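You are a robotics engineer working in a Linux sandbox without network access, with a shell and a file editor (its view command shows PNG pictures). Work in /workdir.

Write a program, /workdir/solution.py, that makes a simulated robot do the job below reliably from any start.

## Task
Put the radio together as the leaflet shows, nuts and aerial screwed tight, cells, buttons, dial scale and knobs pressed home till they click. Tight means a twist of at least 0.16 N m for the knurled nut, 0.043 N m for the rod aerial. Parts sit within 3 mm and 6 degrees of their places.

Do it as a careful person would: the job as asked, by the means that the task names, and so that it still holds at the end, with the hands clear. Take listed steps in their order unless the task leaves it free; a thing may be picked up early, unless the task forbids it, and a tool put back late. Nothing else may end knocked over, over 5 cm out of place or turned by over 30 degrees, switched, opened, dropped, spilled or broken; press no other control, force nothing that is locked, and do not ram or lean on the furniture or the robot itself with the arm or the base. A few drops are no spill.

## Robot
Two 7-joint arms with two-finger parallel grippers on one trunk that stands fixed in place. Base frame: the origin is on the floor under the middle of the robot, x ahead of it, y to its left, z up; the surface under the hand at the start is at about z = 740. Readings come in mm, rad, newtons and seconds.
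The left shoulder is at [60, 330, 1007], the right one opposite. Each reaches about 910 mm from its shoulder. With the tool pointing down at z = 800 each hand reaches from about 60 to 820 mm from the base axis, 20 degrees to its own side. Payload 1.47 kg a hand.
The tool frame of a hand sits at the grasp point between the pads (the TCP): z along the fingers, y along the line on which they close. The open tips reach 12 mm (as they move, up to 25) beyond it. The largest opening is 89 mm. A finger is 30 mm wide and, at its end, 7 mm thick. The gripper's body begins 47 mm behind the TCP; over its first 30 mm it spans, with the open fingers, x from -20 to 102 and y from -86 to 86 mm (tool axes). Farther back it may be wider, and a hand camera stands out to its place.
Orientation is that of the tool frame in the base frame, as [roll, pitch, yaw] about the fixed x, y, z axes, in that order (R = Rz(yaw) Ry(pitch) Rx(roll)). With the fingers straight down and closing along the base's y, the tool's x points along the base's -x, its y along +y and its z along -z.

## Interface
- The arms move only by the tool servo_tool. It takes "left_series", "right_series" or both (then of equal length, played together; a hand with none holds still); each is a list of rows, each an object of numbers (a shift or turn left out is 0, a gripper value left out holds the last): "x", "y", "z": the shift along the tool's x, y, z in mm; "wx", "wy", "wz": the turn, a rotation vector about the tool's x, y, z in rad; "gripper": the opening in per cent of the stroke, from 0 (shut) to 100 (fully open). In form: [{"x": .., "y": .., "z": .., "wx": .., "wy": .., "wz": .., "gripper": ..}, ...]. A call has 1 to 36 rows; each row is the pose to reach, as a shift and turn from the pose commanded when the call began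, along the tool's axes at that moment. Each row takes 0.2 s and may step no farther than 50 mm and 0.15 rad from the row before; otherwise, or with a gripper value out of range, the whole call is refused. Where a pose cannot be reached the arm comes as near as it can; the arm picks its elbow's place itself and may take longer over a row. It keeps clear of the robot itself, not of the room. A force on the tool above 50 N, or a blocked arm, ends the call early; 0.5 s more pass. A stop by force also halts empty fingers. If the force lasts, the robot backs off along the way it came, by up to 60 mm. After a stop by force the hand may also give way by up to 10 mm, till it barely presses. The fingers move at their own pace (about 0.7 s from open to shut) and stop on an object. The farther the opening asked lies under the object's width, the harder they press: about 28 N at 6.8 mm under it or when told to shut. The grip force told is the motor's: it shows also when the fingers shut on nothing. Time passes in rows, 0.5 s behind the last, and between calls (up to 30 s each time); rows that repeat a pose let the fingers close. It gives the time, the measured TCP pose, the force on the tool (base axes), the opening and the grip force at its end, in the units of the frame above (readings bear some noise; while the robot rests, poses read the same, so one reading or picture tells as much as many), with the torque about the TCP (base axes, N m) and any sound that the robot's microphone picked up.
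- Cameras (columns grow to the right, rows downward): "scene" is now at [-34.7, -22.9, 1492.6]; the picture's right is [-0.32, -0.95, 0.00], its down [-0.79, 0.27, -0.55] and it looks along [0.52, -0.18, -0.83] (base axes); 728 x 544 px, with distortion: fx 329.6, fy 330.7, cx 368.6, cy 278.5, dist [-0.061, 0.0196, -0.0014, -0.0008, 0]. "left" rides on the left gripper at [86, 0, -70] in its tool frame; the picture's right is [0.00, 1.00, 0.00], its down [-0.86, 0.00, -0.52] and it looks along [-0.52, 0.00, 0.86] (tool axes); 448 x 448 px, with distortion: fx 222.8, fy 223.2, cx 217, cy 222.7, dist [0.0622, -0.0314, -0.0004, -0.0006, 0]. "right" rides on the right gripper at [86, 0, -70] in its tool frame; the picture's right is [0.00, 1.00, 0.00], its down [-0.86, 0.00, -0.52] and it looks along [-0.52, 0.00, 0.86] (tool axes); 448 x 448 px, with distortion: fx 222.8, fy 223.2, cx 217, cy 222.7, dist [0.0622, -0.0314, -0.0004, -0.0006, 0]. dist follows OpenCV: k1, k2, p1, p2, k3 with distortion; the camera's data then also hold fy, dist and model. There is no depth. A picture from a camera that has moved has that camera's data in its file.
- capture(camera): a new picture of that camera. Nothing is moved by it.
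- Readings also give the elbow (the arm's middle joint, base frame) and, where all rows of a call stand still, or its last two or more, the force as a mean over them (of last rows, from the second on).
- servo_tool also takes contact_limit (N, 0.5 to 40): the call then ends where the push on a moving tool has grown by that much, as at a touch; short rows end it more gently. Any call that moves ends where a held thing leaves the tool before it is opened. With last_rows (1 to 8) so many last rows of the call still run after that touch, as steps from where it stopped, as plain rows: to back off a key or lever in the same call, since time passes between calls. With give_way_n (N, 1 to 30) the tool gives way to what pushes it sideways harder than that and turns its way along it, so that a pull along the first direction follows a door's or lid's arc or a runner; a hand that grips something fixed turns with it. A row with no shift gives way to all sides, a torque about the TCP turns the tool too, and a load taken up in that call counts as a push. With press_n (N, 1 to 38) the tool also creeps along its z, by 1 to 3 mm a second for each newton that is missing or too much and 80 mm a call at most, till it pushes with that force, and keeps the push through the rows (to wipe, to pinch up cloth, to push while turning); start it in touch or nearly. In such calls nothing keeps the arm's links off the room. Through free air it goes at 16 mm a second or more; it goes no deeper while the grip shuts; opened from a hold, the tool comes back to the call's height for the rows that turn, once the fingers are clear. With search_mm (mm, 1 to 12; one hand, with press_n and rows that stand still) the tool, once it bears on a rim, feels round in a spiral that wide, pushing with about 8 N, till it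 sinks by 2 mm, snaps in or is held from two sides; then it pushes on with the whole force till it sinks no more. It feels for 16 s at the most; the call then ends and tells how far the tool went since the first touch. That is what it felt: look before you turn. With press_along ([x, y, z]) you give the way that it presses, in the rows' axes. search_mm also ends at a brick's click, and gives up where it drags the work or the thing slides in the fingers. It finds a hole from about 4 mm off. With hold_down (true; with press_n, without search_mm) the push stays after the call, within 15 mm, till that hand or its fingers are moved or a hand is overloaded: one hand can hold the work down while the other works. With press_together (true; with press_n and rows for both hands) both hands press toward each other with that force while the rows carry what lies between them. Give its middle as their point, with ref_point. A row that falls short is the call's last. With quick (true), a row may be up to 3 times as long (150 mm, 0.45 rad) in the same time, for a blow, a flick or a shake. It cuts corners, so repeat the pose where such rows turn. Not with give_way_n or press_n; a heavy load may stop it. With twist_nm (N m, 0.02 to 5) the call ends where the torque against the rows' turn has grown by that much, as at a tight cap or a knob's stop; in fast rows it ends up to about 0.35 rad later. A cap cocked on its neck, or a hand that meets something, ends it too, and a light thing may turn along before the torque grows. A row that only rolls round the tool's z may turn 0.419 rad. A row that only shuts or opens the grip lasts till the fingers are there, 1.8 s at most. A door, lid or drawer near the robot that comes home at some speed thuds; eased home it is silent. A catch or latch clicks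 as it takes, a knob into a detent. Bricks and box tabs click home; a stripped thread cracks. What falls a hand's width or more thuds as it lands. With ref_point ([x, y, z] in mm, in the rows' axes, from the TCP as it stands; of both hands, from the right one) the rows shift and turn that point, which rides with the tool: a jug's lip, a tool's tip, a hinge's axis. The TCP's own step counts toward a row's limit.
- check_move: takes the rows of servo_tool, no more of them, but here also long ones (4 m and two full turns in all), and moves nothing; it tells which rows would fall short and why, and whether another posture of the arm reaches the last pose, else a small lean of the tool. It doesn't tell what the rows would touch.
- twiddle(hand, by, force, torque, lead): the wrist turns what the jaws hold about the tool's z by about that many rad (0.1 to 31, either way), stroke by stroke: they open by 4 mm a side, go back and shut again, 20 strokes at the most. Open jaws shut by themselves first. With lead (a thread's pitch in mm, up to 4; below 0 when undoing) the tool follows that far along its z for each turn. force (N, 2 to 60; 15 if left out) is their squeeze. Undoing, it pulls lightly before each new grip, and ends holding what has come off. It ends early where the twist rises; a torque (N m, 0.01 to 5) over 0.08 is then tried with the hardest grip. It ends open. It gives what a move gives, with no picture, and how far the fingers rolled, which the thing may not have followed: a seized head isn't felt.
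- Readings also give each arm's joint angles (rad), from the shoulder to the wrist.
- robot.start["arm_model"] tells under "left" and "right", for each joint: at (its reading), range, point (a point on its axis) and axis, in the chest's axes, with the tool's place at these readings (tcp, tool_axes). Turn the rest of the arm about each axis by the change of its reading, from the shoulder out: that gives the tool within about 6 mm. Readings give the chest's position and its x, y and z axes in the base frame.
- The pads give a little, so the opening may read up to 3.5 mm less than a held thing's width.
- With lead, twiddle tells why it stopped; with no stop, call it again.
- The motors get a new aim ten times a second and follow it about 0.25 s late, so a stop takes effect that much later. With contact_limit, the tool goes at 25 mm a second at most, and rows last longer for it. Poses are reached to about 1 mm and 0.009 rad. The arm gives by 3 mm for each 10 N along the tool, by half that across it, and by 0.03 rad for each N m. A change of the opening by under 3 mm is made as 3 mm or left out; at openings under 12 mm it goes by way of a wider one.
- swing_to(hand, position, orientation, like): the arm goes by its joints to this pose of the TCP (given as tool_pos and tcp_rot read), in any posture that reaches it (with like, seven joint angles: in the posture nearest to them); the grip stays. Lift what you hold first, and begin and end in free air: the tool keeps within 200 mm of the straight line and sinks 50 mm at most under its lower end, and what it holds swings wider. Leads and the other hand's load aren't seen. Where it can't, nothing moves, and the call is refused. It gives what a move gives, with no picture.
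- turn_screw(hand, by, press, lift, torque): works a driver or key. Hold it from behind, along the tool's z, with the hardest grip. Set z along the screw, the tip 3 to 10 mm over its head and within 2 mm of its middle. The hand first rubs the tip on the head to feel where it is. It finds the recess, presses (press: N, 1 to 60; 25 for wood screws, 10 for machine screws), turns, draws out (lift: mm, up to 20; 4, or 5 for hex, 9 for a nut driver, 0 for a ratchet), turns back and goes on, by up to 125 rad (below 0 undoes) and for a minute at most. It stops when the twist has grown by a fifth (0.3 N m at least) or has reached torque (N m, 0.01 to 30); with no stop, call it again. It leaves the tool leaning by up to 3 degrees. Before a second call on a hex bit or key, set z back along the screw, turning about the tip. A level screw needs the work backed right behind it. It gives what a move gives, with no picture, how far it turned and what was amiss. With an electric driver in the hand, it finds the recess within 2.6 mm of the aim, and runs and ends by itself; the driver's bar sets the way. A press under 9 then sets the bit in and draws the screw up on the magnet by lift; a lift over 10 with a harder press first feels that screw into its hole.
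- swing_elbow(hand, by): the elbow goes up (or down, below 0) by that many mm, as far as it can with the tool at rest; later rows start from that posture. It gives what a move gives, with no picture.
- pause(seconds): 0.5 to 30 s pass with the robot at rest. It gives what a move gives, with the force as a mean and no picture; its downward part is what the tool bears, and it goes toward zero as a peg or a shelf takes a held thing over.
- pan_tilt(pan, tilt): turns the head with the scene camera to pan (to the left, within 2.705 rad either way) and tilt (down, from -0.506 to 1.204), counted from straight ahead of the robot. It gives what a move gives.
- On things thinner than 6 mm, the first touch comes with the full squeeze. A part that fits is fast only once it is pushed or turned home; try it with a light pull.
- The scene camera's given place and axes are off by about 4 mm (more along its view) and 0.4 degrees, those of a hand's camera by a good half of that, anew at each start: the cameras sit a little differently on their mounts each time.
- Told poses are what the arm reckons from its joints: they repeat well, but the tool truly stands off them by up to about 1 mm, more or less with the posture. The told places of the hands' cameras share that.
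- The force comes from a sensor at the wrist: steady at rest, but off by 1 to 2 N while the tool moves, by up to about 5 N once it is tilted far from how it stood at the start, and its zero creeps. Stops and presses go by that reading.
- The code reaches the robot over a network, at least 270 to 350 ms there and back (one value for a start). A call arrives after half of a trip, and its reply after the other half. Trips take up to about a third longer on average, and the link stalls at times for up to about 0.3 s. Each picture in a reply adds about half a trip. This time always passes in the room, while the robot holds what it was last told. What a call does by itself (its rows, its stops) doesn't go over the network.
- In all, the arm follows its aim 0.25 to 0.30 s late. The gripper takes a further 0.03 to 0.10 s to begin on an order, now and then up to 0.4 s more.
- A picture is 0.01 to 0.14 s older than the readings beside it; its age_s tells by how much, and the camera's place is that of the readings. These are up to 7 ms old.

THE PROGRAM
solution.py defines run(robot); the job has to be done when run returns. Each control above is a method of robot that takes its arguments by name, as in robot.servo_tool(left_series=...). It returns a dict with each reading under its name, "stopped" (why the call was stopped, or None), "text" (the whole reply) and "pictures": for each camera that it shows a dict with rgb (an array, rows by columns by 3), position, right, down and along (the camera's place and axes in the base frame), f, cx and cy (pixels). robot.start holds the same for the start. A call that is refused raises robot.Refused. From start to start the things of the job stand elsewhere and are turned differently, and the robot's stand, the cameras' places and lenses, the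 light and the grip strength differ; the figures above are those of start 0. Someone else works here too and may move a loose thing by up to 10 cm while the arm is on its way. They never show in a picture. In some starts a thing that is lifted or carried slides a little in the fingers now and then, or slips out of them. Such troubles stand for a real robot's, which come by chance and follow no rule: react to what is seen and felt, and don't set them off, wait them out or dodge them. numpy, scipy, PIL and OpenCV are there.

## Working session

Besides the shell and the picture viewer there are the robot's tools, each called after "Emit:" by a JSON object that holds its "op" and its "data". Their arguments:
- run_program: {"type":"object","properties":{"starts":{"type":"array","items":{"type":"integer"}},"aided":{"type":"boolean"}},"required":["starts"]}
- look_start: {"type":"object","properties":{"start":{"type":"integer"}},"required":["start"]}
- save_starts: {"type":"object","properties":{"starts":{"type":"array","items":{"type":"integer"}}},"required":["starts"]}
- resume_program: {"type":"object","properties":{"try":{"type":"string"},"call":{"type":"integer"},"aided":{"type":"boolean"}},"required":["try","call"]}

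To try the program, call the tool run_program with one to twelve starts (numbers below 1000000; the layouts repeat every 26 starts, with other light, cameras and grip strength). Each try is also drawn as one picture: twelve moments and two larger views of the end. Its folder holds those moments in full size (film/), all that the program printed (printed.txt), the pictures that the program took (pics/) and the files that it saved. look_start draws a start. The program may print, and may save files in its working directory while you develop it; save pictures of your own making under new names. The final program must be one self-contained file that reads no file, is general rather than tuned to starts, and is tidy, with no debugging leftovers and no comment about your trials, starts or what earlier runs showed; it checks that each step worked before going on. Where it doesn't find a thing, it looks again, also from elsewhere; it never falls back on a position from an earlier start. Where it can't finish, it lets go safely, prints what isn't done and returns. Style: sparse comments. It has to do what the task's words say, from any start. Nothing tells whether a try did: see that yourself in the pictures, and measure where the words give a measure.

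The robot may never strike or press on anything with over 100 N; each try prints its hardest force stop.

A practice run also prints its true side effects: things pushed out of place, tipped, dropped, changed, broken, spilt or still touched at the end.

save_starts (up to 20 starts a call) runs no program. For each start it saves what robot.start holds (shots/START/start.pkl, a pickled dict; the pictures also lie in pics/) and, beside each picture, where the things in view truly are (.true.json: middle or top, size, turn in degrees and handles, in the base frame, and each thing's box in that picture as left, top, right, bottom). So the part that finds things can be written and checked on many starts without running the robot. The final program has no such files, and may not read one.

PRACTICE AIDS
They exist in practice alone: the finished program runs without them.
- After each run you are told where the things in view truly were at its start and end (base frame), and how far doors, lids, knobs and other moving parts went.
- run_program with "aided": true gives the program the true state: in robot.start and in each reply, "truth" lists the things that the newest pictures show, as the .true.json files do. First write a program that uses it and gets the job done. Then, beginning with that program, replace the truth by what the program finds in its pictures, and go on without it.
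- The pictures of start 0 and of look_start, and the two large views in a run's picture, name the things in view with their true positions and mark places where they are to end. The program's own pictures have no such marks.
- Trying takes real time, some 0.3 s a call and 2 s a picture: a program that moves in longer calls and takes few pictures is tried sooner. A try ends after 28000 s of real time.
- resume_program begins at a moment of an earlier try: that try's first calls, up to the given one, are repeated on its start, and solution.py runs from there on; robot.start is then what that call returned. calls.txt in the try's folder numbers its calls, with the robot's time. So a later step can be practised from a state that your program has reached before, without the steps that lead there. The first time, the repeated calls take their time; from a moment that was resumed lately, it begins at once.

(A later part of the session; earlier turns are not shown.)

```bash
cd /workdir && cat src/50_vision.py
```

```text
# ---------------------------------------------------------------- seeing

RANDOM = np.random.default_rng(0)
OPPONENTS = np.float32([[0.4, 1, 0], [0.45, -1, -1], [0.15, 0, 1]])


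class Thing:
    def __init__(self, kind, T=None, shape=None):
        self.kind, self.shape, self.pose = kind, shape or shape_of(kind), T
        self.mounted, self.quality = False, 0.0

    @property
    def middle(self):
        return apply(self.pose, self.shape.middle)


def lowest(thing):
    return apply(thing.pose, thing.shape.corners)[:, 2].min()


def likelihood(colours, material):
    """Density of log colours under a material, which shade darkens and highlights wash out."""
    mean, spread = np.array(COLOURS[material][:3], np.float32), np.array(COLOURS[material][3:], np.float32)
    hue = mean[1:] - NEUTRAL
    along = unit(hue) if np.linalg.norm(hue) > 0.1 else np.array([1, 0])
    axes = np.array([[1, 0, 0], [0, *along], [0, -along[1], along[0]]]).T / spread
    distance = np.square((colours - mean) @ axes.astype(np.float32)) @ np.ones(3, np.float32)
    return (1 + distance / 8) ** -5.5 / (15 * spread.prod())


class View:
    """A hand camera's picture, with its edges, its colours and the pixels that are spoken for."""

    def __init__(self, arm, picture):
        self.arm, self.rgb, self.opening = arm, picture['rgb'], round(max(arm.width, 0))
        self.told = pose(picture['position'], rot(rotvec(np.transpose([picture[k] for k in ('right', 'down', 'along')]))))
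        arm.eyes.append(apply(inv(arm.tool), picture['position']))
        self.tool = self.told @ inv(pose(np.mean(arm.eyes, 0), MOUNT[:3, :3]))
        self.focal, self.centre = np.float32([picture['f'], picture['fy']]), np.float32([picture['cx'], picture['cy']])
        self.lens = [float(k) for k in picture['dist'][:4]]
        smooth = cv2.GaussianBlur(self.rgb.astype(np.float32), (0, 0), 0.6)
        root = np.sqrt(smooth / 255 + 0.02)
        self.gx, self.gy = cv2.Scharr(root, -1, 1, 0) / 32, cv2.Scharr(root, -1, 0, 1) / 32
        self.fingers = np.zeros(self.rgb.shape[:2], np.uint8)
        self.fingers[384:] = 1
        self.draw(self.fingers, fingers(self.opening).solids, self.tool)
        self.fingers = cv2.dilate(self.fingers, np.ones((7, 7)))
        self.maps = {}
        self.cover([])
        self.colours = np.log((smooth / self.table_colour(smooth) + 0.06) / 1.06) @ OPPONENTS
        self.background = {m: likelihood(self.colours, m) for m in ('table', 'wood')}

    @property
    def pose(self):
        return self.told @ self.arm.mount

    def table_colour(self, image):
        """The table's colour here: the cast is the camera's own, the exposure changes from picture to picture."""
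        colours = np.log(image[:256:4, ::4].reshape(-1, 3) + 1) @ OPPONENTS
        if self.arm.cast is None:
            self.arm.cast = np.median(colours[colours[:, 1] + 0.5 * colours[:, 2] < -0.04], axis=0)
        green = colours[(np.abs(colours - self.arm.cast) < (0.6, 0.05, 0.05)).all(1)]
        brightness = np.percentile(green[:, 0], 60) if len(green) > 200 else self.arm.cast[0]
        return np.exp(np.float32([brightness, *self.arm.cast[1:]]) @ np.linalg.inv(OPPONENTS))

    def pixels(self, local):
        x, y = (local[..., k] / np.maximum(local[..., 2], 5) for k in (0, 1))
        k1, k2, p1, p2 = self.lens
        r2 = np.minimum(x * x + y * y, 2.2)
        scale = 1 + r2 * (k1 + k2 * r2) + 2 * (p1 * y + p2 * x)
        return np.stack([x * scale + p2 * r2, y * scale + p1 * r2], -1) * self.focal + self.centre

    def project(self, points):
        return self.pixels(apply(inv(self.pose), points))

    def rays(self, pixels):
        flat = (pixels - self.centre) / self.focal
        for _ in range(3):
            flat = flat + (pixels - self.pixels(np.c_[flat, np.ones(len(flat))] * 100)) / self.focal
        return np.c_[flat, np.ones(len(flat))] @ self.pose[:3, :3].T

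    def draw(self, image, solids, T):
        to_camera = inv(self.pose) @ T
        for points, _ in solids:
            local = apply(to_camera, points)
            if local[:, 2].max() > 20:
                cv2.fillConvexPoly(image, cv2.convexHull(np.round(self.pixels(local)).astype(np.int32)), 1)

    def cover(self, things, afresh=True):
        """Leaves the fingers, the room and known things out of searches."""
        if afresh:
            height, width = self.fingers.shape
            rays, eye = self.rays(np.mgrid[2:height:4, 2:width:4].reshape(2, -1).T[:, ::-1]), self.pose[:3, 3]
            room = ~on_table(eye + rays * (TABLE - eye[2]) / np.minimum(rays[:, 2:], -0.01), 4)
            self.taken = self.fingers | cv2.resize(room.reshape(height // 4, -1).astype(np.uint8), (width, height))
        mask = np.zeros_like(self.taken)
        for thing in things:
            if self.shows(thing.middle, thing.shape.radius):
                self.draw(mask, COVERS.get(thing.kind, thing.shape.solids), thing.pose)
        self.taken |= cv2.dilate(mask, np.ones((5, 5)))

    def shows(self, point, radius=0):
        x, y, z = apply(inv(self.pose), point)
        return max(abs(x), abs(y)) < z + 1.4 * radius

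    def evidence(self, material):
        """For each pixel, how much more it looks like the material than like what things lie on."""
        if material not in self.maps:
            behind = sum(density for m, density in self.background.items() if m != material)
            ratio = np.log((likelihood(self.colours, material) + 0.03) / (0.3 * behind + 0.12))
            self.maps[material] = np.clip(ratio, -2, 2).astype(np.float32)
        return self.maps[material]

    def lookup(self, image, pixels):
        """Values at pixels, and which of those are free; 0 elsewhere."""
        size = np.array(self.taken.shape[::-1])
        index = np.clip(pixels + 0.5, 0, size - 1).astype(np.int32)
        column, row = index[..., 0], index[..., 1]
        free = (column > 0) & (row > 0) & (column < size[0] - 1) & (self.taken[row, column] == 0)
        return image[row, column] * free, free

    def score(self, shape, poses, samples):
        """Colour evidence summed over what a shape would cover in each pose, and the pixels that it would cover."""
        to_camera = (inv(self.pose) @ poses).astype(np.float32)
        R, p = to_camera[:, :3, :3].transpose(0, 2, 1), to_camera[:, None, :3, 3]
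        local, normal = shape.face[:samples].astype(np.float32) @ R + p, shape.normal[:samples].astype(np.float32) @ R
        area = np.maximum(-np.einsum('ijk,ijk->ij', local, normal), 0) / np.maximum(local[..., 2], 20) ** 3
        area *= self.focal.prod() * shape.area / area.shape[1]
        pixels, total, seen = self.pixels(local), 0, 0
        for k in np.unique(shape.material[:samples]):
            if MATERIALS[k] in COLOURS:
                chosen = shape.material[:samples] == k
                values, free = self.lookup(self.evidence(MATERIALS[k]), pixels[:, chosen])
                total, seen = total + (values * area[:, chosen]).sum(1), seen + (free * area[:, chosen]).sum(1)
        return np.array([total, seen])

    def visible_edges(self, shape, T, others):
        """Indices of the edge samples that nothing hides."""
        eye = self.pose[:3, 3]
        index = shape.edges_seen(apply(inv(T), eye))
        pixels = self.project(apply(T, shape.edge[index]))
        index = index[(pixels > 3).all(1) & (pixels < (self.rgb.shape[1] - 4, 384)).all(1)]
        sight = apply(T, shape.middle) - eye
        for other, U in [(fingers(self.opening), self.tool)] + [(thing.shape, thing.pose) for thing in others]:
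            offset = apply(U, other.middle) - eye
            aside = offset - sight * np.clip(offset @ sight / (sight @ sight), 0, 1)
            if len(index) and np.linalg.norm(aside) < other.radius + shape.radius:
                index = index[~other.hides(apply(inv(U) @ T, shape.edge[index]), apply(inv(U), eye))]
        return index

    def match(self, camera, points, along, window):
        """Normals of projected edge samples, how far along them the picture's edges lie, their strength and length."""
        local = apply(inv(camera), points)
        at = self.pixels(local)
        tangent = (self.pixels(local + 0.01 * along @ camera[:3, :3]) - at) * 100
        normal, steps = unit(tangent)[:, ::-1] * (1, -1), np.arange(-window - 0.5, window + 0.6, 0.5)
        line = (at[:, None] + steps[:, None] * normal[:, None]).astype(np.float32)
        gx, gy = (cv2.remap(g, line, None, cv2.INTER_CUBIC) for g in (self.gx, self.gy))
        nx, ny = normal.T[:, :, None, None].astype(np.float32)
        across, lengthwise = np.linalg.norm(gx * nx + gy * ny, axis=2), np.linalg.norm(gx * ny - gy * nx, axis=2)
        inner = across[:, 1:-1]
        peaks = (inner >= across[:, :-2]) & (inner > across[:, 2:]) & (inner > 1.5 * lengthwise[:, 1:-1])
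        merit = peaks * np.sqrt(inner) * np.exp(-1.1 * (steps[1:-1] / window) ** 2)
        best = merit.argmax(1) + 1
        a, b, c = (across[np.arange(len(best)), best + k] for k in (-1, 0, 1))
        offset = steps[best] + 0.25 * (a - c) / np.minimum(a - 2 * b + c, -1e-9)
        pull = np.c_[normal * self.focal, -(normal * (at - self.centre)).sum(1)] / local[:, 2:] @ camera[:3, :3].T
        return pull, offset, (merit.max(1) > 0) * b * b / (b * b + 0.018 ** 2), np.minimum(np.linalg.norm(tangent, axis=1), 4)


def fit(things, views, others=(), windows=(3, 2, 1.5, 1.2), freedom=(5, 5, 5, 0.3, 0.3, 0.3), calibrate=False, sway=0.3, axes=np.eye(3)):
    """Moves the things so that their edges lie on the pictures' edges, and returns the share of each one's that does.

    The cameras may sway a little from their told places; with calibrate, their common mount is corrected too."""
    arm, first = views[0].arm, 6 * len(things) + 6
    spread = np.r_[np.tile(freedom, len(things)), np.repeat((4, 0.006) if calibrate else (1e-4, 1e-7), 3),
                   np.tile(np.repeat((sway, sway / 300), 3), len(views))]
    total, edges = np.zeros(len(spread)), {}
    for count, window in enumerate(windows):
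        H, g, rows = np.diag(spread ** -2.0), -total / spread ** 2, []
        for (t, thing), (v, view) in itertools.product(enumerate(things), enumerate(views)):
            shape, T = thing.shape, thing.pose
            if count % 2 == 0:
                hiding = [other for other in (*things, *others) if other is not thing]
                edges[t, v] = view.visible_edges(shape, T, hiding) if view.shows(thing.middle, shape.radius) else []
            index = edges[t, v]
            if len(index):
                camera, points = nudged(view.pose, total[first + 6 * v:][:6]), apply(T, shape.edge[index])
                pull, offset, strength, length = view.match(camera, points, shape.along[index] @ T[:3, :3].T * shape.edge_length[index, None], window)
                swing, R = np.cross(points - camera[:3, 3], pull), camera[:3, :3]
                J = np.c_[pull @ axes, np.cross(points - thing.middle, pull) @ axes, -pull @ R, -swing @ R, -pull, -swing]
                rows.append((t, np.r_[6 * t:6 * t + 6, first - 6:first, first + 6 * v:first + 6 * v + 6], J, offset, strength * length, length))
        step = np.zeros(len(spread))
        for _ in range(4):
            A, b = H.copy(), g.copy()
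            for _, columns, J, offset, weight, _ in rows:
                weighted = J.T * (weight / (1 + ((offset - J @ step[columns]) / (0.3 * window)) ** 2))
                A[np.ix_(columns, columns)] += weighted @ J
                b[columns] += weighted @ offset
            step = np.linalg.solve(A, b)
        total += step
        for t, thing in enumerate(things):
            thing.pose = nudged(thing.pose @ pose(thing.shape.middle), (step[6 * t:6 * t + 6].reshape(2, 3) @ axes.T).ravel()) @ pose(-thing.shape.middle)
        arm.mount = arm.mount @ nudged(np.eye(4), step[first - 6:first])
    found, whole = np.zeros(len(things)), np.full(len(things), 10.0)
    for t, columns, J, offset, weight, length in rows:
        found[t] += weight @ np.exp(-0.5 * ((offset - J @ step[columns]) / 0.6) ** 2)
        whole[t] += length.sum()
    return found / whole


def scatter(poses, shape, spread):
    """Random variations of poses, turned about the shape's middle."""
    steps = RANDOM.normal(size=(len(poses), 6)) * spread
    varied = poses.copy()
    varied[:, :3, :3] = rot(steps[:, 3:]) @ poses[:, :3, :3]
    varied[:, :3, 3] += steps[:, :3] + (poses[:, :3, :3] - varied[:, :3, :3]) @ shape.middle
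    return varied


def climb(shape, poses, views, spread, rounds=7, crowd=40, samples=200):
    """Moves each pose to where the pictures' colours suit the shape best."""
    for k in range(rounds):
        tried = scatter(np.repeat(poses, crowd, 0), shape, np.asarray(spread) * 0.72 ** k)
        tried[::crowd] = poses
        merit = sum(view.score(shape, tried, samples)[0] for view in views).reshape(-1, crowd)
        best = tried.reshape(-1, crowd, 4, 4)[np.arange(len(poses))[:, None], np.argsort(-merit, axis=1)[:, :4]]
        poses = best.mean(1)
        poses[:, :3, :3] = rot(rotvec(poses[:, :3, :3]))
        poses[:, :3, 3] += (best[..., :3, :3].mean(1) - poses[:, :3, :3]) @ shape.middle
    return poses


def colour_fit(thing, views):
    """Mean colour evidence over a thing, and the number of pixels that it rests on."""
    total, seen = sum(view.score(thing.shape, thing.pose[None], 600)[:, 0] for view in views)
    return total / (seen + 15), seen


def spill(thing, views):
    """The share of a thing's surroundings that has its main colours too, as it would have inside something larger."""
    alike, whole = 0, 10
    materials = [MATERIALS[k] for k in np.flatnonzero(np.bincount(thing.shape.material) > 0.2 * len(thing.shape.material))]
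    for view in views:
        if view.shows(thing.middle, thing.shape.radius):
            mask = np.zeros_like(view.taken)
            view.draw(mask, thing.shape.solids, thing.pose)
            ring = (cv2.dilate(mask, np.ones((11, 11))) > cv2.dilate(mask, np.ones((5, 5)))) & (view.taken == 0)
            alike += np.any([view.evidence(m)[ring] > 1 for m in materials if m in COLOURS], axis=0).sum()
            whole += ring.sum()
    return alike / whole


def judge(thing, views, edges):
    """How well the pictures bear out a thing's pose, from 0 to about 0.8."""
    colour, seen = colour_fit(thing, views)
    thing.marks = (edges, colour, spill(thing, views))
    return edges * np.clip(colour + 1, 0, 2.2) / 2.2 * seen / (seen + 40) * np.clip(1.1 - 1.5 * spill(thing, views), 0, 1)


def settle(thing, views, others, tilt=0.0):
    """Fits and judges a thing that may lean by about so much, or lies flat on the ground."""
    freedom = (5, 5, 4, tilt, tilt, 0.2) if tilt else (5, 5, 0.1 if thing.kind in FLAT else 1, 1e-3, 1e-3, 0.2)
    windows = (10, 8, 6, 5, 4, 3, 2, 1.2) if thing.shape.radius > 150 else (6, 5, 4, 3, 2, 1.2) if thing.shape.radius > 35 else (4, 3, 2, 1.2)
    thing.quality = judge(thing, views, fit([thing], views, others, windows, freedom)[0])
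    return thing


def resting_poses(kind, views, ground, inside, count, lean):
    """Random poses that put the part on the ground under pixels of its colour."""
    shape, material = shape_of(kind), SOLIDS[kind][0][1]
    faces = shape.face[shape.material == MATERIALS.index(material)]
    pixels = [np.argwhere((view.evidence(material) > 0.7) & (view.taken == 0))[:, ::-1] for view in views]
    pixels = [p[RANDOM.integers(len(p), size=min(4 * len(p), 6000))] if len(p) else p for p in pixels]
    rays = np.concatenate([view.rays(p) for view, p in zip(views, pixels)])
    eyes = np.concatenate([np.tile(view.pose[:3, 3], (len(p), 1)) for view, p in zip(views, pixels)])
    n = len(rays)
    if not n:
        return np.zeros((0, 4, 4))
    rests = np.array([T[:3, :3] for T in RESTS.get(kind, [np.eye(4)])])
    leaning = RANDOM.normal(size=(n, 3)) * (lean, lean, 0) * (RANDOM.random((n, 1)) < 0.5)
    R = rot(leaning) @ rot(RANDOM.uniform(*HEADINGS.get(kind, (-180, 180)), (n, 1)) * DEG * Z) @ rests[RANDOM.integers(len(rests), size=n)]
    spot = np.einsum('nij,nj->ni', R, faces[RANDOM.integers(len(faces), size=n)])
    height = spot[:, 2] - (R[:, 2] @ shape.corners[::len(shape.corners) // 150 + 1].T).min(1)
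    at = eyes
    for base in (TABLE, None):
        at = eyes + rays * ((height + (base or ground(at)) - eyes[:, 2]) / np.minimum(rays[:, 2], -0.05))[:, None]
    agreed = sum(view.lookup(view.evidence(material), view.project(at))[0] for view in views)
    poses = np.tile(np.eye(4), (n, 1, 1))
    poses[:, :3, :3], poses[:, :3, 3] = R, at - spot
    return RANDOM.permutation(poses[inside(at - spot) & (agreed > 0.7)])[:count]


def search(kind, views, ground, inside, others, hints=(), count=1500, keep=6, lean=0.0):
    """Candidates for a part with their qualities, best first."""
    shape = shape_of(kind)
    poses = resting_poses(kind, views, ground, inside, count, lean)
    size, upright = shape.radius, kind in FLAT
    chosen = list(hints)
    if len(poses):
        merit = sum(view.score(shape, poses, 60)[0] for view in views)
        middles = poses[:, :3, :3] @ shape.middle + poses[:, :3, 3]
        while len(chosen) < keep + len(hints) and merit.max() > 0:
            best = merit.argmax()
            chosen.append(poses[best])
            near = np.linalg.norm(middles - middles[best], axis=1) < size
            merit[near] *= 0.6
            merit[near & (np.einsum('nij,ij->n', poses[:, :3, :3], poses[best, :3, :3]) > 2.7)] = 0
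    if not chosen:
        return []
    tilt = 0 if upright else lean / 2
    poses = climb(shape, np.array(chosen), [v for v in views if any(v.shows(T[:3, 3], size) for T in chosen)],
                  (size / 6, size / 6, 8 * tilt, tilt, tilt, 0.25), *((11, 30, 500) if upright else (7, 40, 200)))
    found = []
    for T in [*hints, *poses]:
        thing = Thing(kind, T)
        if colour_fit(thing, views)[0] > -0.5 and not any(np.abs(apply(T, shape.corners) - apply(U.pose, shape.corners)).max() < 1.5 for U in found):
            settle(thing, views, others, 0 if upright else tilt + 0.05)
            sunk = ground(apply(thing.pose, shape.corners)) - apply(thing.pose, shape.corners)[:, 2]
            thing.quality *= np.clip(1.1 - sunk.max() / 20, 0, 1) * (sunk.max() > -22)
            found.append(thing)
    return sorted(found, key=lambda thing: -thing.quality)
```

```bash
cd /workdir && cat src/60_world.py src/70_hand.py src/80_steps.py
```

```text
# ---------------------------------------------------------------- what lies where

LARGE = ['tray', 'leaflet', 'cabinet', 'panel', 'chassis', 'handle']
SMALL = ['cell', 'cell', 'cell', 'rod', 'speaker', 'amplifier', 'tuner', 'dial scale', 'nut', 'nut',
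         'red button', 'blue button', 'yellow button', 'tuning knob', 'volume knob', 'transformer', 'aerial']
GOOD = 0.35


def around(point, radius):
    return lambda points: np.linalg.norm((points - point)[..., :2], axis=-1) < radius


def levelled(T, height=TABLE):
    return pose((*T[:2, 3], height)) @ turn(Z, heading(T[:3, 0]))


def unspun(thing):
    """A round part's pose, spun about its axis so that its y axis is level."""
    R = thing.pose[:3, :3]
    if thing.kind in ROLLERS or thing.kind in ROUND:
        axis = R[:, 0 if thing.kind in ROLLERS else 2]
        y = unit(np.cross(Z, axis) + 1e-6 * R[:, 1])
        R = np.c_[axis, y, np.cross(axis, y)] if thing.kind in ROLLERS else np.c_[np.cross(y, axis), y, axis]
    return pose(thing.pose[:3, 3], rot(rotvec(R)))


class World:
    def __init__(self):
        self.things = [Thing(kind) for kind in LARGE + SMALL]

    def first(self, kind):
        return next(thing for thing in self.things if thing.kind == kind)

    def besides(self, *these):
        return [thing for thing in self.things if thing not in these and thing.pose is not None]

    def ground(self, points):
        tray = self.first('tray')
        if tray.pose is None:
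            return np.full(np.shape(points)[:-1], TABLE)
        return TABLE + 8 * (np.abs(apply(inv(tray.pose), points)[..., :2]) < tray.shape.high[:2]).all(-1)

    def laid_flat(self, thing):
        """The nearest pose in which one of the thing's axes is plumb and it lies on the ground if it nearly does."""
        T = unspun(thing)
        axis = T[:3, np.abs(T[2, :3]).argmax()]
        flat = Thing(thing.kind, pose(thing.middle, align(axis, Z * np.sign(axis[2])) @ T[:3, :3]) @ pose(-thing.shape.middle))
        height = lowest(flat) - self.ground(thing.middle)
        return shifted(flat.pose, -Z * height * (height < 4))

    def find(self, thing, views, inside=on_table, least=GOOD / 2, enough=GOOD + 0.1):
        """Searches the free pixels for a thing, and moves it to the best find if that is good enough."""
        hints, others, tray = [], self.besides(thing), self.first('tray')
        if thing.pose is not None:
            hints.append(thing.pose)
        if tray.pose is not None and thing.kind in HOMES and inside((tray.pose @ HOMES[thing.kind])[:3, 3]):
            hints.append(tray.pose @ HOMES[thing.kind])
        best = Thing(thing.kind)
        for count, keep, lean in ((1500, 6, 0), (4000, 10, 0.5), (4000, 10, 0.25)):
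            if best.quality < enough:
                found = search(thing.kind, views, self.ground, inside, others, () if lean else hints, count, keep, lean * (thing.kind not in FLAT))
                best = max((best, *found), key=lambda find: find.quality)
        if thing.kind in TWO_WAY and best.pose is not None:
            flipped = settle(Thing(thing.kind, best.pose @ turn(Z, 180)), views, others)
            best = max((best, flipped), key=lambda find: find.quality + colour_fit(find, views)[0] / 2)
        if thing.kind not in FLAT and best.pose is not None:
            flat = settle(Thing(thing.kind, self.laid_flat(best)), views, others)
            if flat.quality > best.quality - (0.1 if gap(flat.pose, unspun(best))[1] < 6 else 0.03):
                flat.pose, best = self.laid_flat(flat), flat
        if best.quality >= least:
            thing.pose, thing.quality = shifted(unspun(best), Z * max(0, TABLE - lowest(best))), best.quality
        return best.quality >= least

    def discover(self, things, views):
        """Finds things in turn; each good find is kept out of the later searches."""
        for thing in things:
            if not self.find(thing, views):
                thing.pose, thing.quality = None, 0
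            elif thing.quality > GOOD or thing.kind in LARGE:
                for view in views:
                    view.cover([thing], afresh=False)

    def clearance(self, points, things, limit=30.0):
        """How far points stay from the table, the walls and things, up to the limit."""
        low, high = points.min(0), points.max(0)
        least = min(limit, low[2] - TABLE, low[1] + 930, 1000 - high[0])
        for thing in things:
            shape, middle = thing.shape, thing.middle
            if np.linalg.norm(middle - np.clip(middle, low, high)) < shape.radius + least:
                local = apply(inv(thing.pose), points)
                local = local[(np.abs(local - shape.middle) < shape.high - shape.middle + max(least, 0)).all(1)]
                if len(local):
                    least = min(least, shape.distance(local[::len(local) // 4000 + 1]).min())
        return least


# ---------------------------------------------------------------- hands

Hold = collections.namedtuple('Hold', 'cost hand tool part width opening')


def upward(tool):
    """The way out of a grip that is closest to straight up."""
    return unit(Z - tool[:3, 1] * tool[2, 1])


class Hand(Arm):
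    """An arm that knows the table: it keeps clear of things, looks at them and carries them."""

    def __init__(self, robot, side, world):
        self.world, self.held, self.grip, self.held_width, self.other = world, None, None, 0, None
        super().__init__(robot, side)
        self.park = tool_pose((300, 430, 1060), 20) if side == 'left' else tool_pose((330, -640, 1060), -30)

    def read(self, reply):
        super().read(reply)
        if self.held:
            self.held.pose = self.tool @ self.grip
        return reply

    def body(self):
        return [Thing('hand', self.tool, shape) for shape in (fingers(round(max(self.width, 0))), WRIST)]

    def surroundings(self, *without):
        return self.world.besides(self.held, *without) + (self.other.body() if self.other.held else [])

    def clearance(self, poses, opening=None, ignore=(), limit=30.0):
        shapes = fingers(round(max(self.width, 0) if opening is None else opening)), WRIST
        points = [shape.face for shape in shapes] + [shape.corners for shape in shapes]
        if self.held and opening is None:
            points += [apply(self.grip, self.held.shape.face[:800]), apply(self.grip, self.held.shape.corners)]
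        points, things = np.concatenate(points).astype(np.float32), self.surroundings(*ignore)
        for T in poses:
            limit = self.world.clearance(apply(T, points), things, limit)
            if limit < -1:
                break
        return limit

    def check(self, reply):
        """Raises where a free move was stopped or the load is gone."""
        if self.held and (self.width < self.held_width - max(1.0, min(4, self.held_width / 2)) or 'left the' in str(reply['stopped'])):
            kind, self.held = self.held.kind, None
            raise Trouble(f'the {kind} slipped out of the {self.side} hand')
        if reply['stopped']:
            raise Trouble(f'the {self.side} hand was stopped: {reply["stopped"]}')

    def glide(self, *targets, step=30, opening=None):
        poses = [T for A, B in zip((self.aim, *targets), targets) for T in between(A, B, step, 0.12)]
        self.check(self.servo(poses, opening))

    def open_to(self, opening):
        if abs(self.width - opening) > 1.5:
            self.servo([self.aim], opening)

    def posture(self, target):
        """Joint angles for a pose, near the present ones where that strains the arm no more than need be."""
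        (fresh, fresh_strain), (near, near_strain) = self.solve(target), self.solve(target, self.joints)
        if np.isinf(min(fresh_strain[0], near_strain[0])):
            raise Trouble(f'the {self.side} hand cannot reach {target[:3, 3].round()}')
        return near[0] if near_strain[0] < fresh_strain[0] + 0.5 else fresh[0]

    def raised(self, T, joints, height):
        """The pose lifted to a height and drawn in as far as reach asks, with its joint angles."""
        if T[2, 3] >= height:
            return T, joints
        inward = unit((self.shoulder - T[:3, 3]) * (1, 1, 0))
        poses = [shifted(T, Z * (height - T[2, 3]) + inward * d) for d in (0, 15, 30, 50, 80, 120)]
        angles, strain = self.solve(poses, joints)
        best = np.argmin(strain + 0.1 * np.arange(len(poses)))
        return poses[best], angles[best]

    def go(self, target):
        """Moves to a pose in free air, over whatever stands in the way."""
        goal = self.posture(target)
        if not self.other.held and np.linalg.norm(self.other.tool[:3, 3] - target[:3, 3]) < 500 and target is not self.park:
            self.other.rest()
        margin = min(12, self.clearance([self.tool, target]) - 1.5)
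        if np.abs(goal - self.joints).max() < 0.5 and self.clearance(between(self.tool, target)) > margin:
            return self.glide(target)
        for height in range(810, 1100, 30):
            (A, start), (B, end) = self.raised(self.tool, self.joints, height), self.raised(target, goal, height)
            angles = np.linspace(start, end, 3 + int(np.abs(end - start).max() * 5 + gap(A, B)[0] / 25))
            path = self.forward(angles)[0]
            if self.clearance(path) > 22 and self.clearance(between(self.tool, A, 15) + between(B, target, 15)) > margin:
                break
        if A is not self.tool:
            self.glide(A, step=40)
        if np.linalg.norm(path[len(path) // 2, :3, 3] - (A + B)[:3, 3] / 2) > 110:
            self.check(self.swing(path[len(path) // 2], angles[len(path) // 2]))
        self.check(self.swing(B, end))
        if B is not target:
            self.glide(target)

    def rest(self):
        if gap(self.tool, self.park)[0] > 20:
            self.go(self.park)

    def look(self, target=None):
        if target is not None:
            self.go(target)
        view = View(self, self.robot.capture(camera=self.side)['pictures'][self.side])
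        self.tool = view.tool
        if self.held:
            self.held.pose = self.tool @ self.grip
        return view

    def viewpoints(self, point, distance, pitches=(0, 25, 50), azimuths=range(0, 360, 30), ignore=()):
        """Reachable poses with the point in the clear half of the picture, the handiest first, each with its line of sight."""
        poses = [tool_pose(point, a, p) @ pose(-MOUNT[:3, 3] - distance * unit(np.array([-0.38, 0, 1]))) for p in pitches for a in azimuths]
        angles, strain = self.solve(poses)
        cost = strain + 0.08 * np.abs(angles - self.joints).max(1)
        for k in np.argsort(cost)[:np.isfinite(cost).sum()]:
            eye = (poses[k] @ MOUNT)[:3, 3]
            blocked = any(thing.shape.hides(apply(inv(thing.pose), [point]), apply(inv(thing.pose), eye))[0] for thing in self.world.besides(*ignore))
            if not blocked and self.clearance([poses[k]]) > 15:
                yield poses[k], unit(eye - point)

    def best_hold(self, offers, near=None):
        """The best of (cost, tool pose, part pose, width) that is in reach and has room for the fingers, or None."""
        if not offers:
            return None
        angles, strain = self.solve([offer[1] for offer in offers])
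        costs = strain + [offer[0] + (0 if near is None else min(gap(near, offer[1])[1], 40) / 50) for offer in offers]
        best, least = None, np.inf
        for k in np.argsort(costs)[:80]:
            if costs[k] >= least:
                break
            _, tool, part, width = offers[k]
            for play in (18, 10, 6):
                opening = min(width + play, STROKE)
                way = [shifted(tool, upward(tool) * d) for d in (6, 18, 40)]
                room = min(self.clearance(way, opening, limit=3), 2.5 * self.clearance([tool], opening, limit=3))
                cost = costs[k] + (18 - play) / 12 + (3 - room) / 2
                if room > 0.5 and cost < least and np.isfinite(self.solve(way[-1], angles[k])[1][0]):
                    best, least = Hold(cost, self, tool, part, width, opening), cost
                if room > 2.5:
                    break
        return best

    def touch(self, target, force, step=5.0):
        """Moves slowly in a straight line till a touch; returns how far short of the target it ended."""
        way = unit(target[:3, 3] - self.aim[:3, 3])
        self.servo(between(self.aim, target, step), contact_limit=force)
        return (target[:3, 3] - self.tool[:3, 3]) @ way

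    def close_on(self, thing, hold):
        """Shuts the fingers, which centre and square the part between them."""
        self.servo([self.aim] * 2, 0)
        if not -3.5 < self.width - hold.width < 2.5:
            raise Trouble(f'the fingers found {self.width} mm, not the {thing.kind}')
        grip = inv(hold.tool) @ hold.part
        miss = step_between(np.eye(4), inv(self.tool) @ hold.tool) * (1, 0, 1, 0, 1, 0)
        self.held, self.grip, self.held_width = thing, nudged(np.eye(4), miss) @ grip, self.width
        thing.pose = self.tool @ self.grip

    def let_go(self, opening):
        self.held = None
        self.servo([self.aim] * 2, opening)


# ---------------------------------------------------------------- the leaflet

def spins(axis, count):
    return [turn(axis, 360 * k / count) for k in range(count)]


def holding(tip, width, azimuths=(0, 180), pitches=(0,)):
    """Tool poses in a part's frame that put the fingertips at a point."""
    return [tool_pose(tip, a, p) @ pose((0, 0, -fingertip(width))) for a in azimuths for p in pitches]


SYMMETRY = {'transformer': spins(Z, 2), 'handle': spins(Z, 2), 'speaker': spins(Z, 4), 'cell': spins(X, 36),
            'rod': [A @ B for A in spins(Z, 2) for B in spins(X, 36)], **{kind: spins(Z, 24) for kind in ROUND}}
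DIAMETERS = {'red button': 16, 'yellow button': 16, 'blue button': 16, 'volume knob': 21.6, 'tuning knob': 28}

# Where a part can be pinched to move it about: the middle, the closing axis, the width and how deep the tips may go.
PINCHES = {
    'transformer': [((0, 0, 13), Y, 13, 7), ((0, 0, 13), X, 24, 7)],
    'speaker': [((0, 0, 17.5), turn(Z, a)[:3, 0], 26.2, 4) for a in (0, 22, 45, 67)],
    'cell': [((0, 0, 0), Y, 25.2, 7)], 'rod': [((0, 0, 0), Y, 12.8, 5)],
    'cabinet': [((x, s * 44.15, 80), Y, 3.7, 10) for s in SIDES for x in (0, -30, 30)] + [((s * 87.15, 0, 78), X, 3.7, 12) for s in SIDES],
    'panel': [((0, -28, 15.5), Y, 23.3, 5), ((0, -28, 15.5), X, 73.3, 5)], 'handle': [((0, 0, 34), Y, 15.6, 7)],
    'nut': [((0, 0, 8.5), Y, 22, 5)], 'dial scale': [((0, 0, 2), X, 68, 4), ((0, 0, 2), Y, 18, 4)], 'aerial': [((0, 0, 62), Y, 9, 10)],
    **{kind: [((0, 0, 7), Y, width, 5.5)] for kind, width in DIAMETERS.items()}}


class Step:
    """A part's place on the chassis or the panel, how it is held on the way there and how it is made fast.

    The part first meets the radio at the height 'entry' over its seat; the hand lets go 'short' of the seat."""

    def __init__(self, kind, base, seat, width, holds, entry, finish='set', short=0, turns=(np.eye(4),), play=5):
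        self.kind, self.base, self.seat, self.width, self.holds = kind, base, seat, width, holds
        self.entry, self.finish, self.short, self.turns, self.play = entry, finish, short, turns, play
        self.thing = None


def leaflet_steps():
    speaker = pose((-38, -35.5, 40)) @ turn(X, -90)
    cap = lambda kind, x, y, z, entry: Step(kind, 'panel', pose((x, y, z)), DIAMETERS[kind], holding((0, 3 * np.sign(y), 5), DIAMETERS[kind], (90, 270)), entry, 'press', 3, play=3.5)
    return [
        Step('transformer', 'chassis', pose((-42, 1, 11)), 13, holding((-4, 0, 14.5), 13, (0,)), 4, play=4),
        Step('speaker', 'chassis', speaker, 58, [inv(speaker) @ T for T in holding((-38, -34, 46), 58, (90, 270))], 31),
        Step('amplifier', 'chassis', pose((38, -3, 11)), 1.6, holding((0, 0, 54), 1.6), 26.5, play=7),
        Step('tuner', 'chassis', pose((40, -28, 11)), 1.6, holding((0, 0, 44), 1.6), 26.5, play=6),
        *(Step('cell', 'chassis', pose((x, 25, 23.6)), 25.2, holding((-x / 10, 0, -3), 25.2, {-53: (0,), 0: (0, 180), 53: (180,)}[x]), 51, 'press', 10, [turn(X, -14)], 4) for x in CELL_XS),
        Step('rod', 'chassis', pose((0, 25, 56.6)), 12.8, holding((0, 0, -4), 12.8), 9),
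        Step('cabinet', 'chassis', pose((0, 0, 6)), 3.7, [T for s in SIDES for T in holding((0, s * 44.15, 72), 3.7, pitches=(0, 15))], 107),
        Step('panel', 'chassis', pose((0, 0, 88.8)), 23.3, holding((0, -28, 10.7), 23.3), 19),
        Step('handle', 'panel', pose((0, 0, 9.2)), 15.6, holding((0, 0, 28), 15.6), 15),
        *(Step('nut', 'panel', pose((x, 0, 12.9)), 22, holding((0, 0, 5.5), 22, (0,)), 11.3, 'screw', 9, spins(Z, 12)) for x in STUD_XS),
        *(cap(kind, x, 29, 9.7, 6.8) for kind, x in zip(CAPS, STEM_XS)),
        Step('dial scale', 'panel', pose((0, -28, 18)), 68, holding((0, 0, 1), 68, (90, 270)), 2, 'press', 1),
        cap('volume knob', -60, -28, 10, 10), cap('tuning knob', 60, -28, 10, 10),
        Step('aerial', 'panel', pose((44, 29, 10)), 9, holding((0, 0, 50), 9, (0,)), 9, 'screw', 7, spins(Z, 12))]


def leaning(tool):
    """Degrees by which a tool's fingers are off the plumb line."""
    return np.arccos(np.clip(-tool[2, 2], -1, 1)) / DEG


def ways_down(thing, grip):
    """Turns about the closing axis with which a held part can be set down, best upright, each with its cost."""
    pitch, ways = np.arctan2(inv(grip)[2, 0], -inv(grip)[2, 2]) / DEG, []
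    level = pose(R=align(inv(grip)[:3, 1], unit(inv(grip)[:3, 1] * (1, 1, 0))))
    corners = np.r_[apply(inv(grip), box(-15.2, 15.2, -9, 9, 20, 24.5))]
    for rest, extra in ((0, 0), (90, 6), (-90, 6), (180, 12)):
        for lean in (0, -10, 10, -20, 20):
            if -30 <= (pitch + rest + lean + 180) % 360 - 180 <= 55:
                T = level @ pose(R=rot(inv(grip)[:3, 1] * (rest + lean) * DEG))
                drop = max(0, apply(T, thing.shape.corners)[:, 2].min() - apply(T, corners)[:, 2].min() + 0.5)
                ways.append((extra + abs(lean) / 12 + drop / 3, T, drop))
    return sorted(ways, key=lambda way: way[0])


def loose_offers(thing):
    """Ways to pick a part up as it lies, with the fingers' low corner just over the ground."""
    offers, floor = [], lowest(thing) + 1.4
    for S, (middle, axis, width, depth), sign in itertools.product(SYMMETRY.get(thing.kind, [np.eye(4)]), PINCHES[thing.kind], SIDES):
        part = thing.pose @ S
        middle, y = apply(part, middle), sign * part[:3, :3] @ axis
        if abs(y[2]) > (0.05 if thing.kind in ROLLERS and abs(part[2, 0]) < 0.5 else 0.45) or sign < 0 and thing.kind in (*ROUND, 'cell'):
            continue
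        down = unit(y * y[2] - Z)
        for pitch in np.array([0, 20, 35, 50]) * DEG:
            R = np.c_[np.cross(y, down), y, down] @ rot(Y * pitch)
            height = middle[2] - floor - abs(y[2]) * (width / 2 + 7)
            inside = min(depth, height / (np.cos(pitch) + np.sin(pitch)))
            aside = max(0, 15.2 - (height - inside * np.cos(pitch)) / np.sin(pitch)) if pitch else 0
            tool = pose(middle, R) @ pose((aside, 0, inside - fingertip(width)))
            ways = ways_down(thing, inv(tool) @ part)
            if inside > 0.5 and ways:
                lever = np.linalg.norm((middle - thing.middle)[:2])
                offers.append((ways[0][0] + pitch + 3 * abs(y[2]) + max(0, 4 - inside) / 2 + lever / 25, tool, part, width))
    return offers
```

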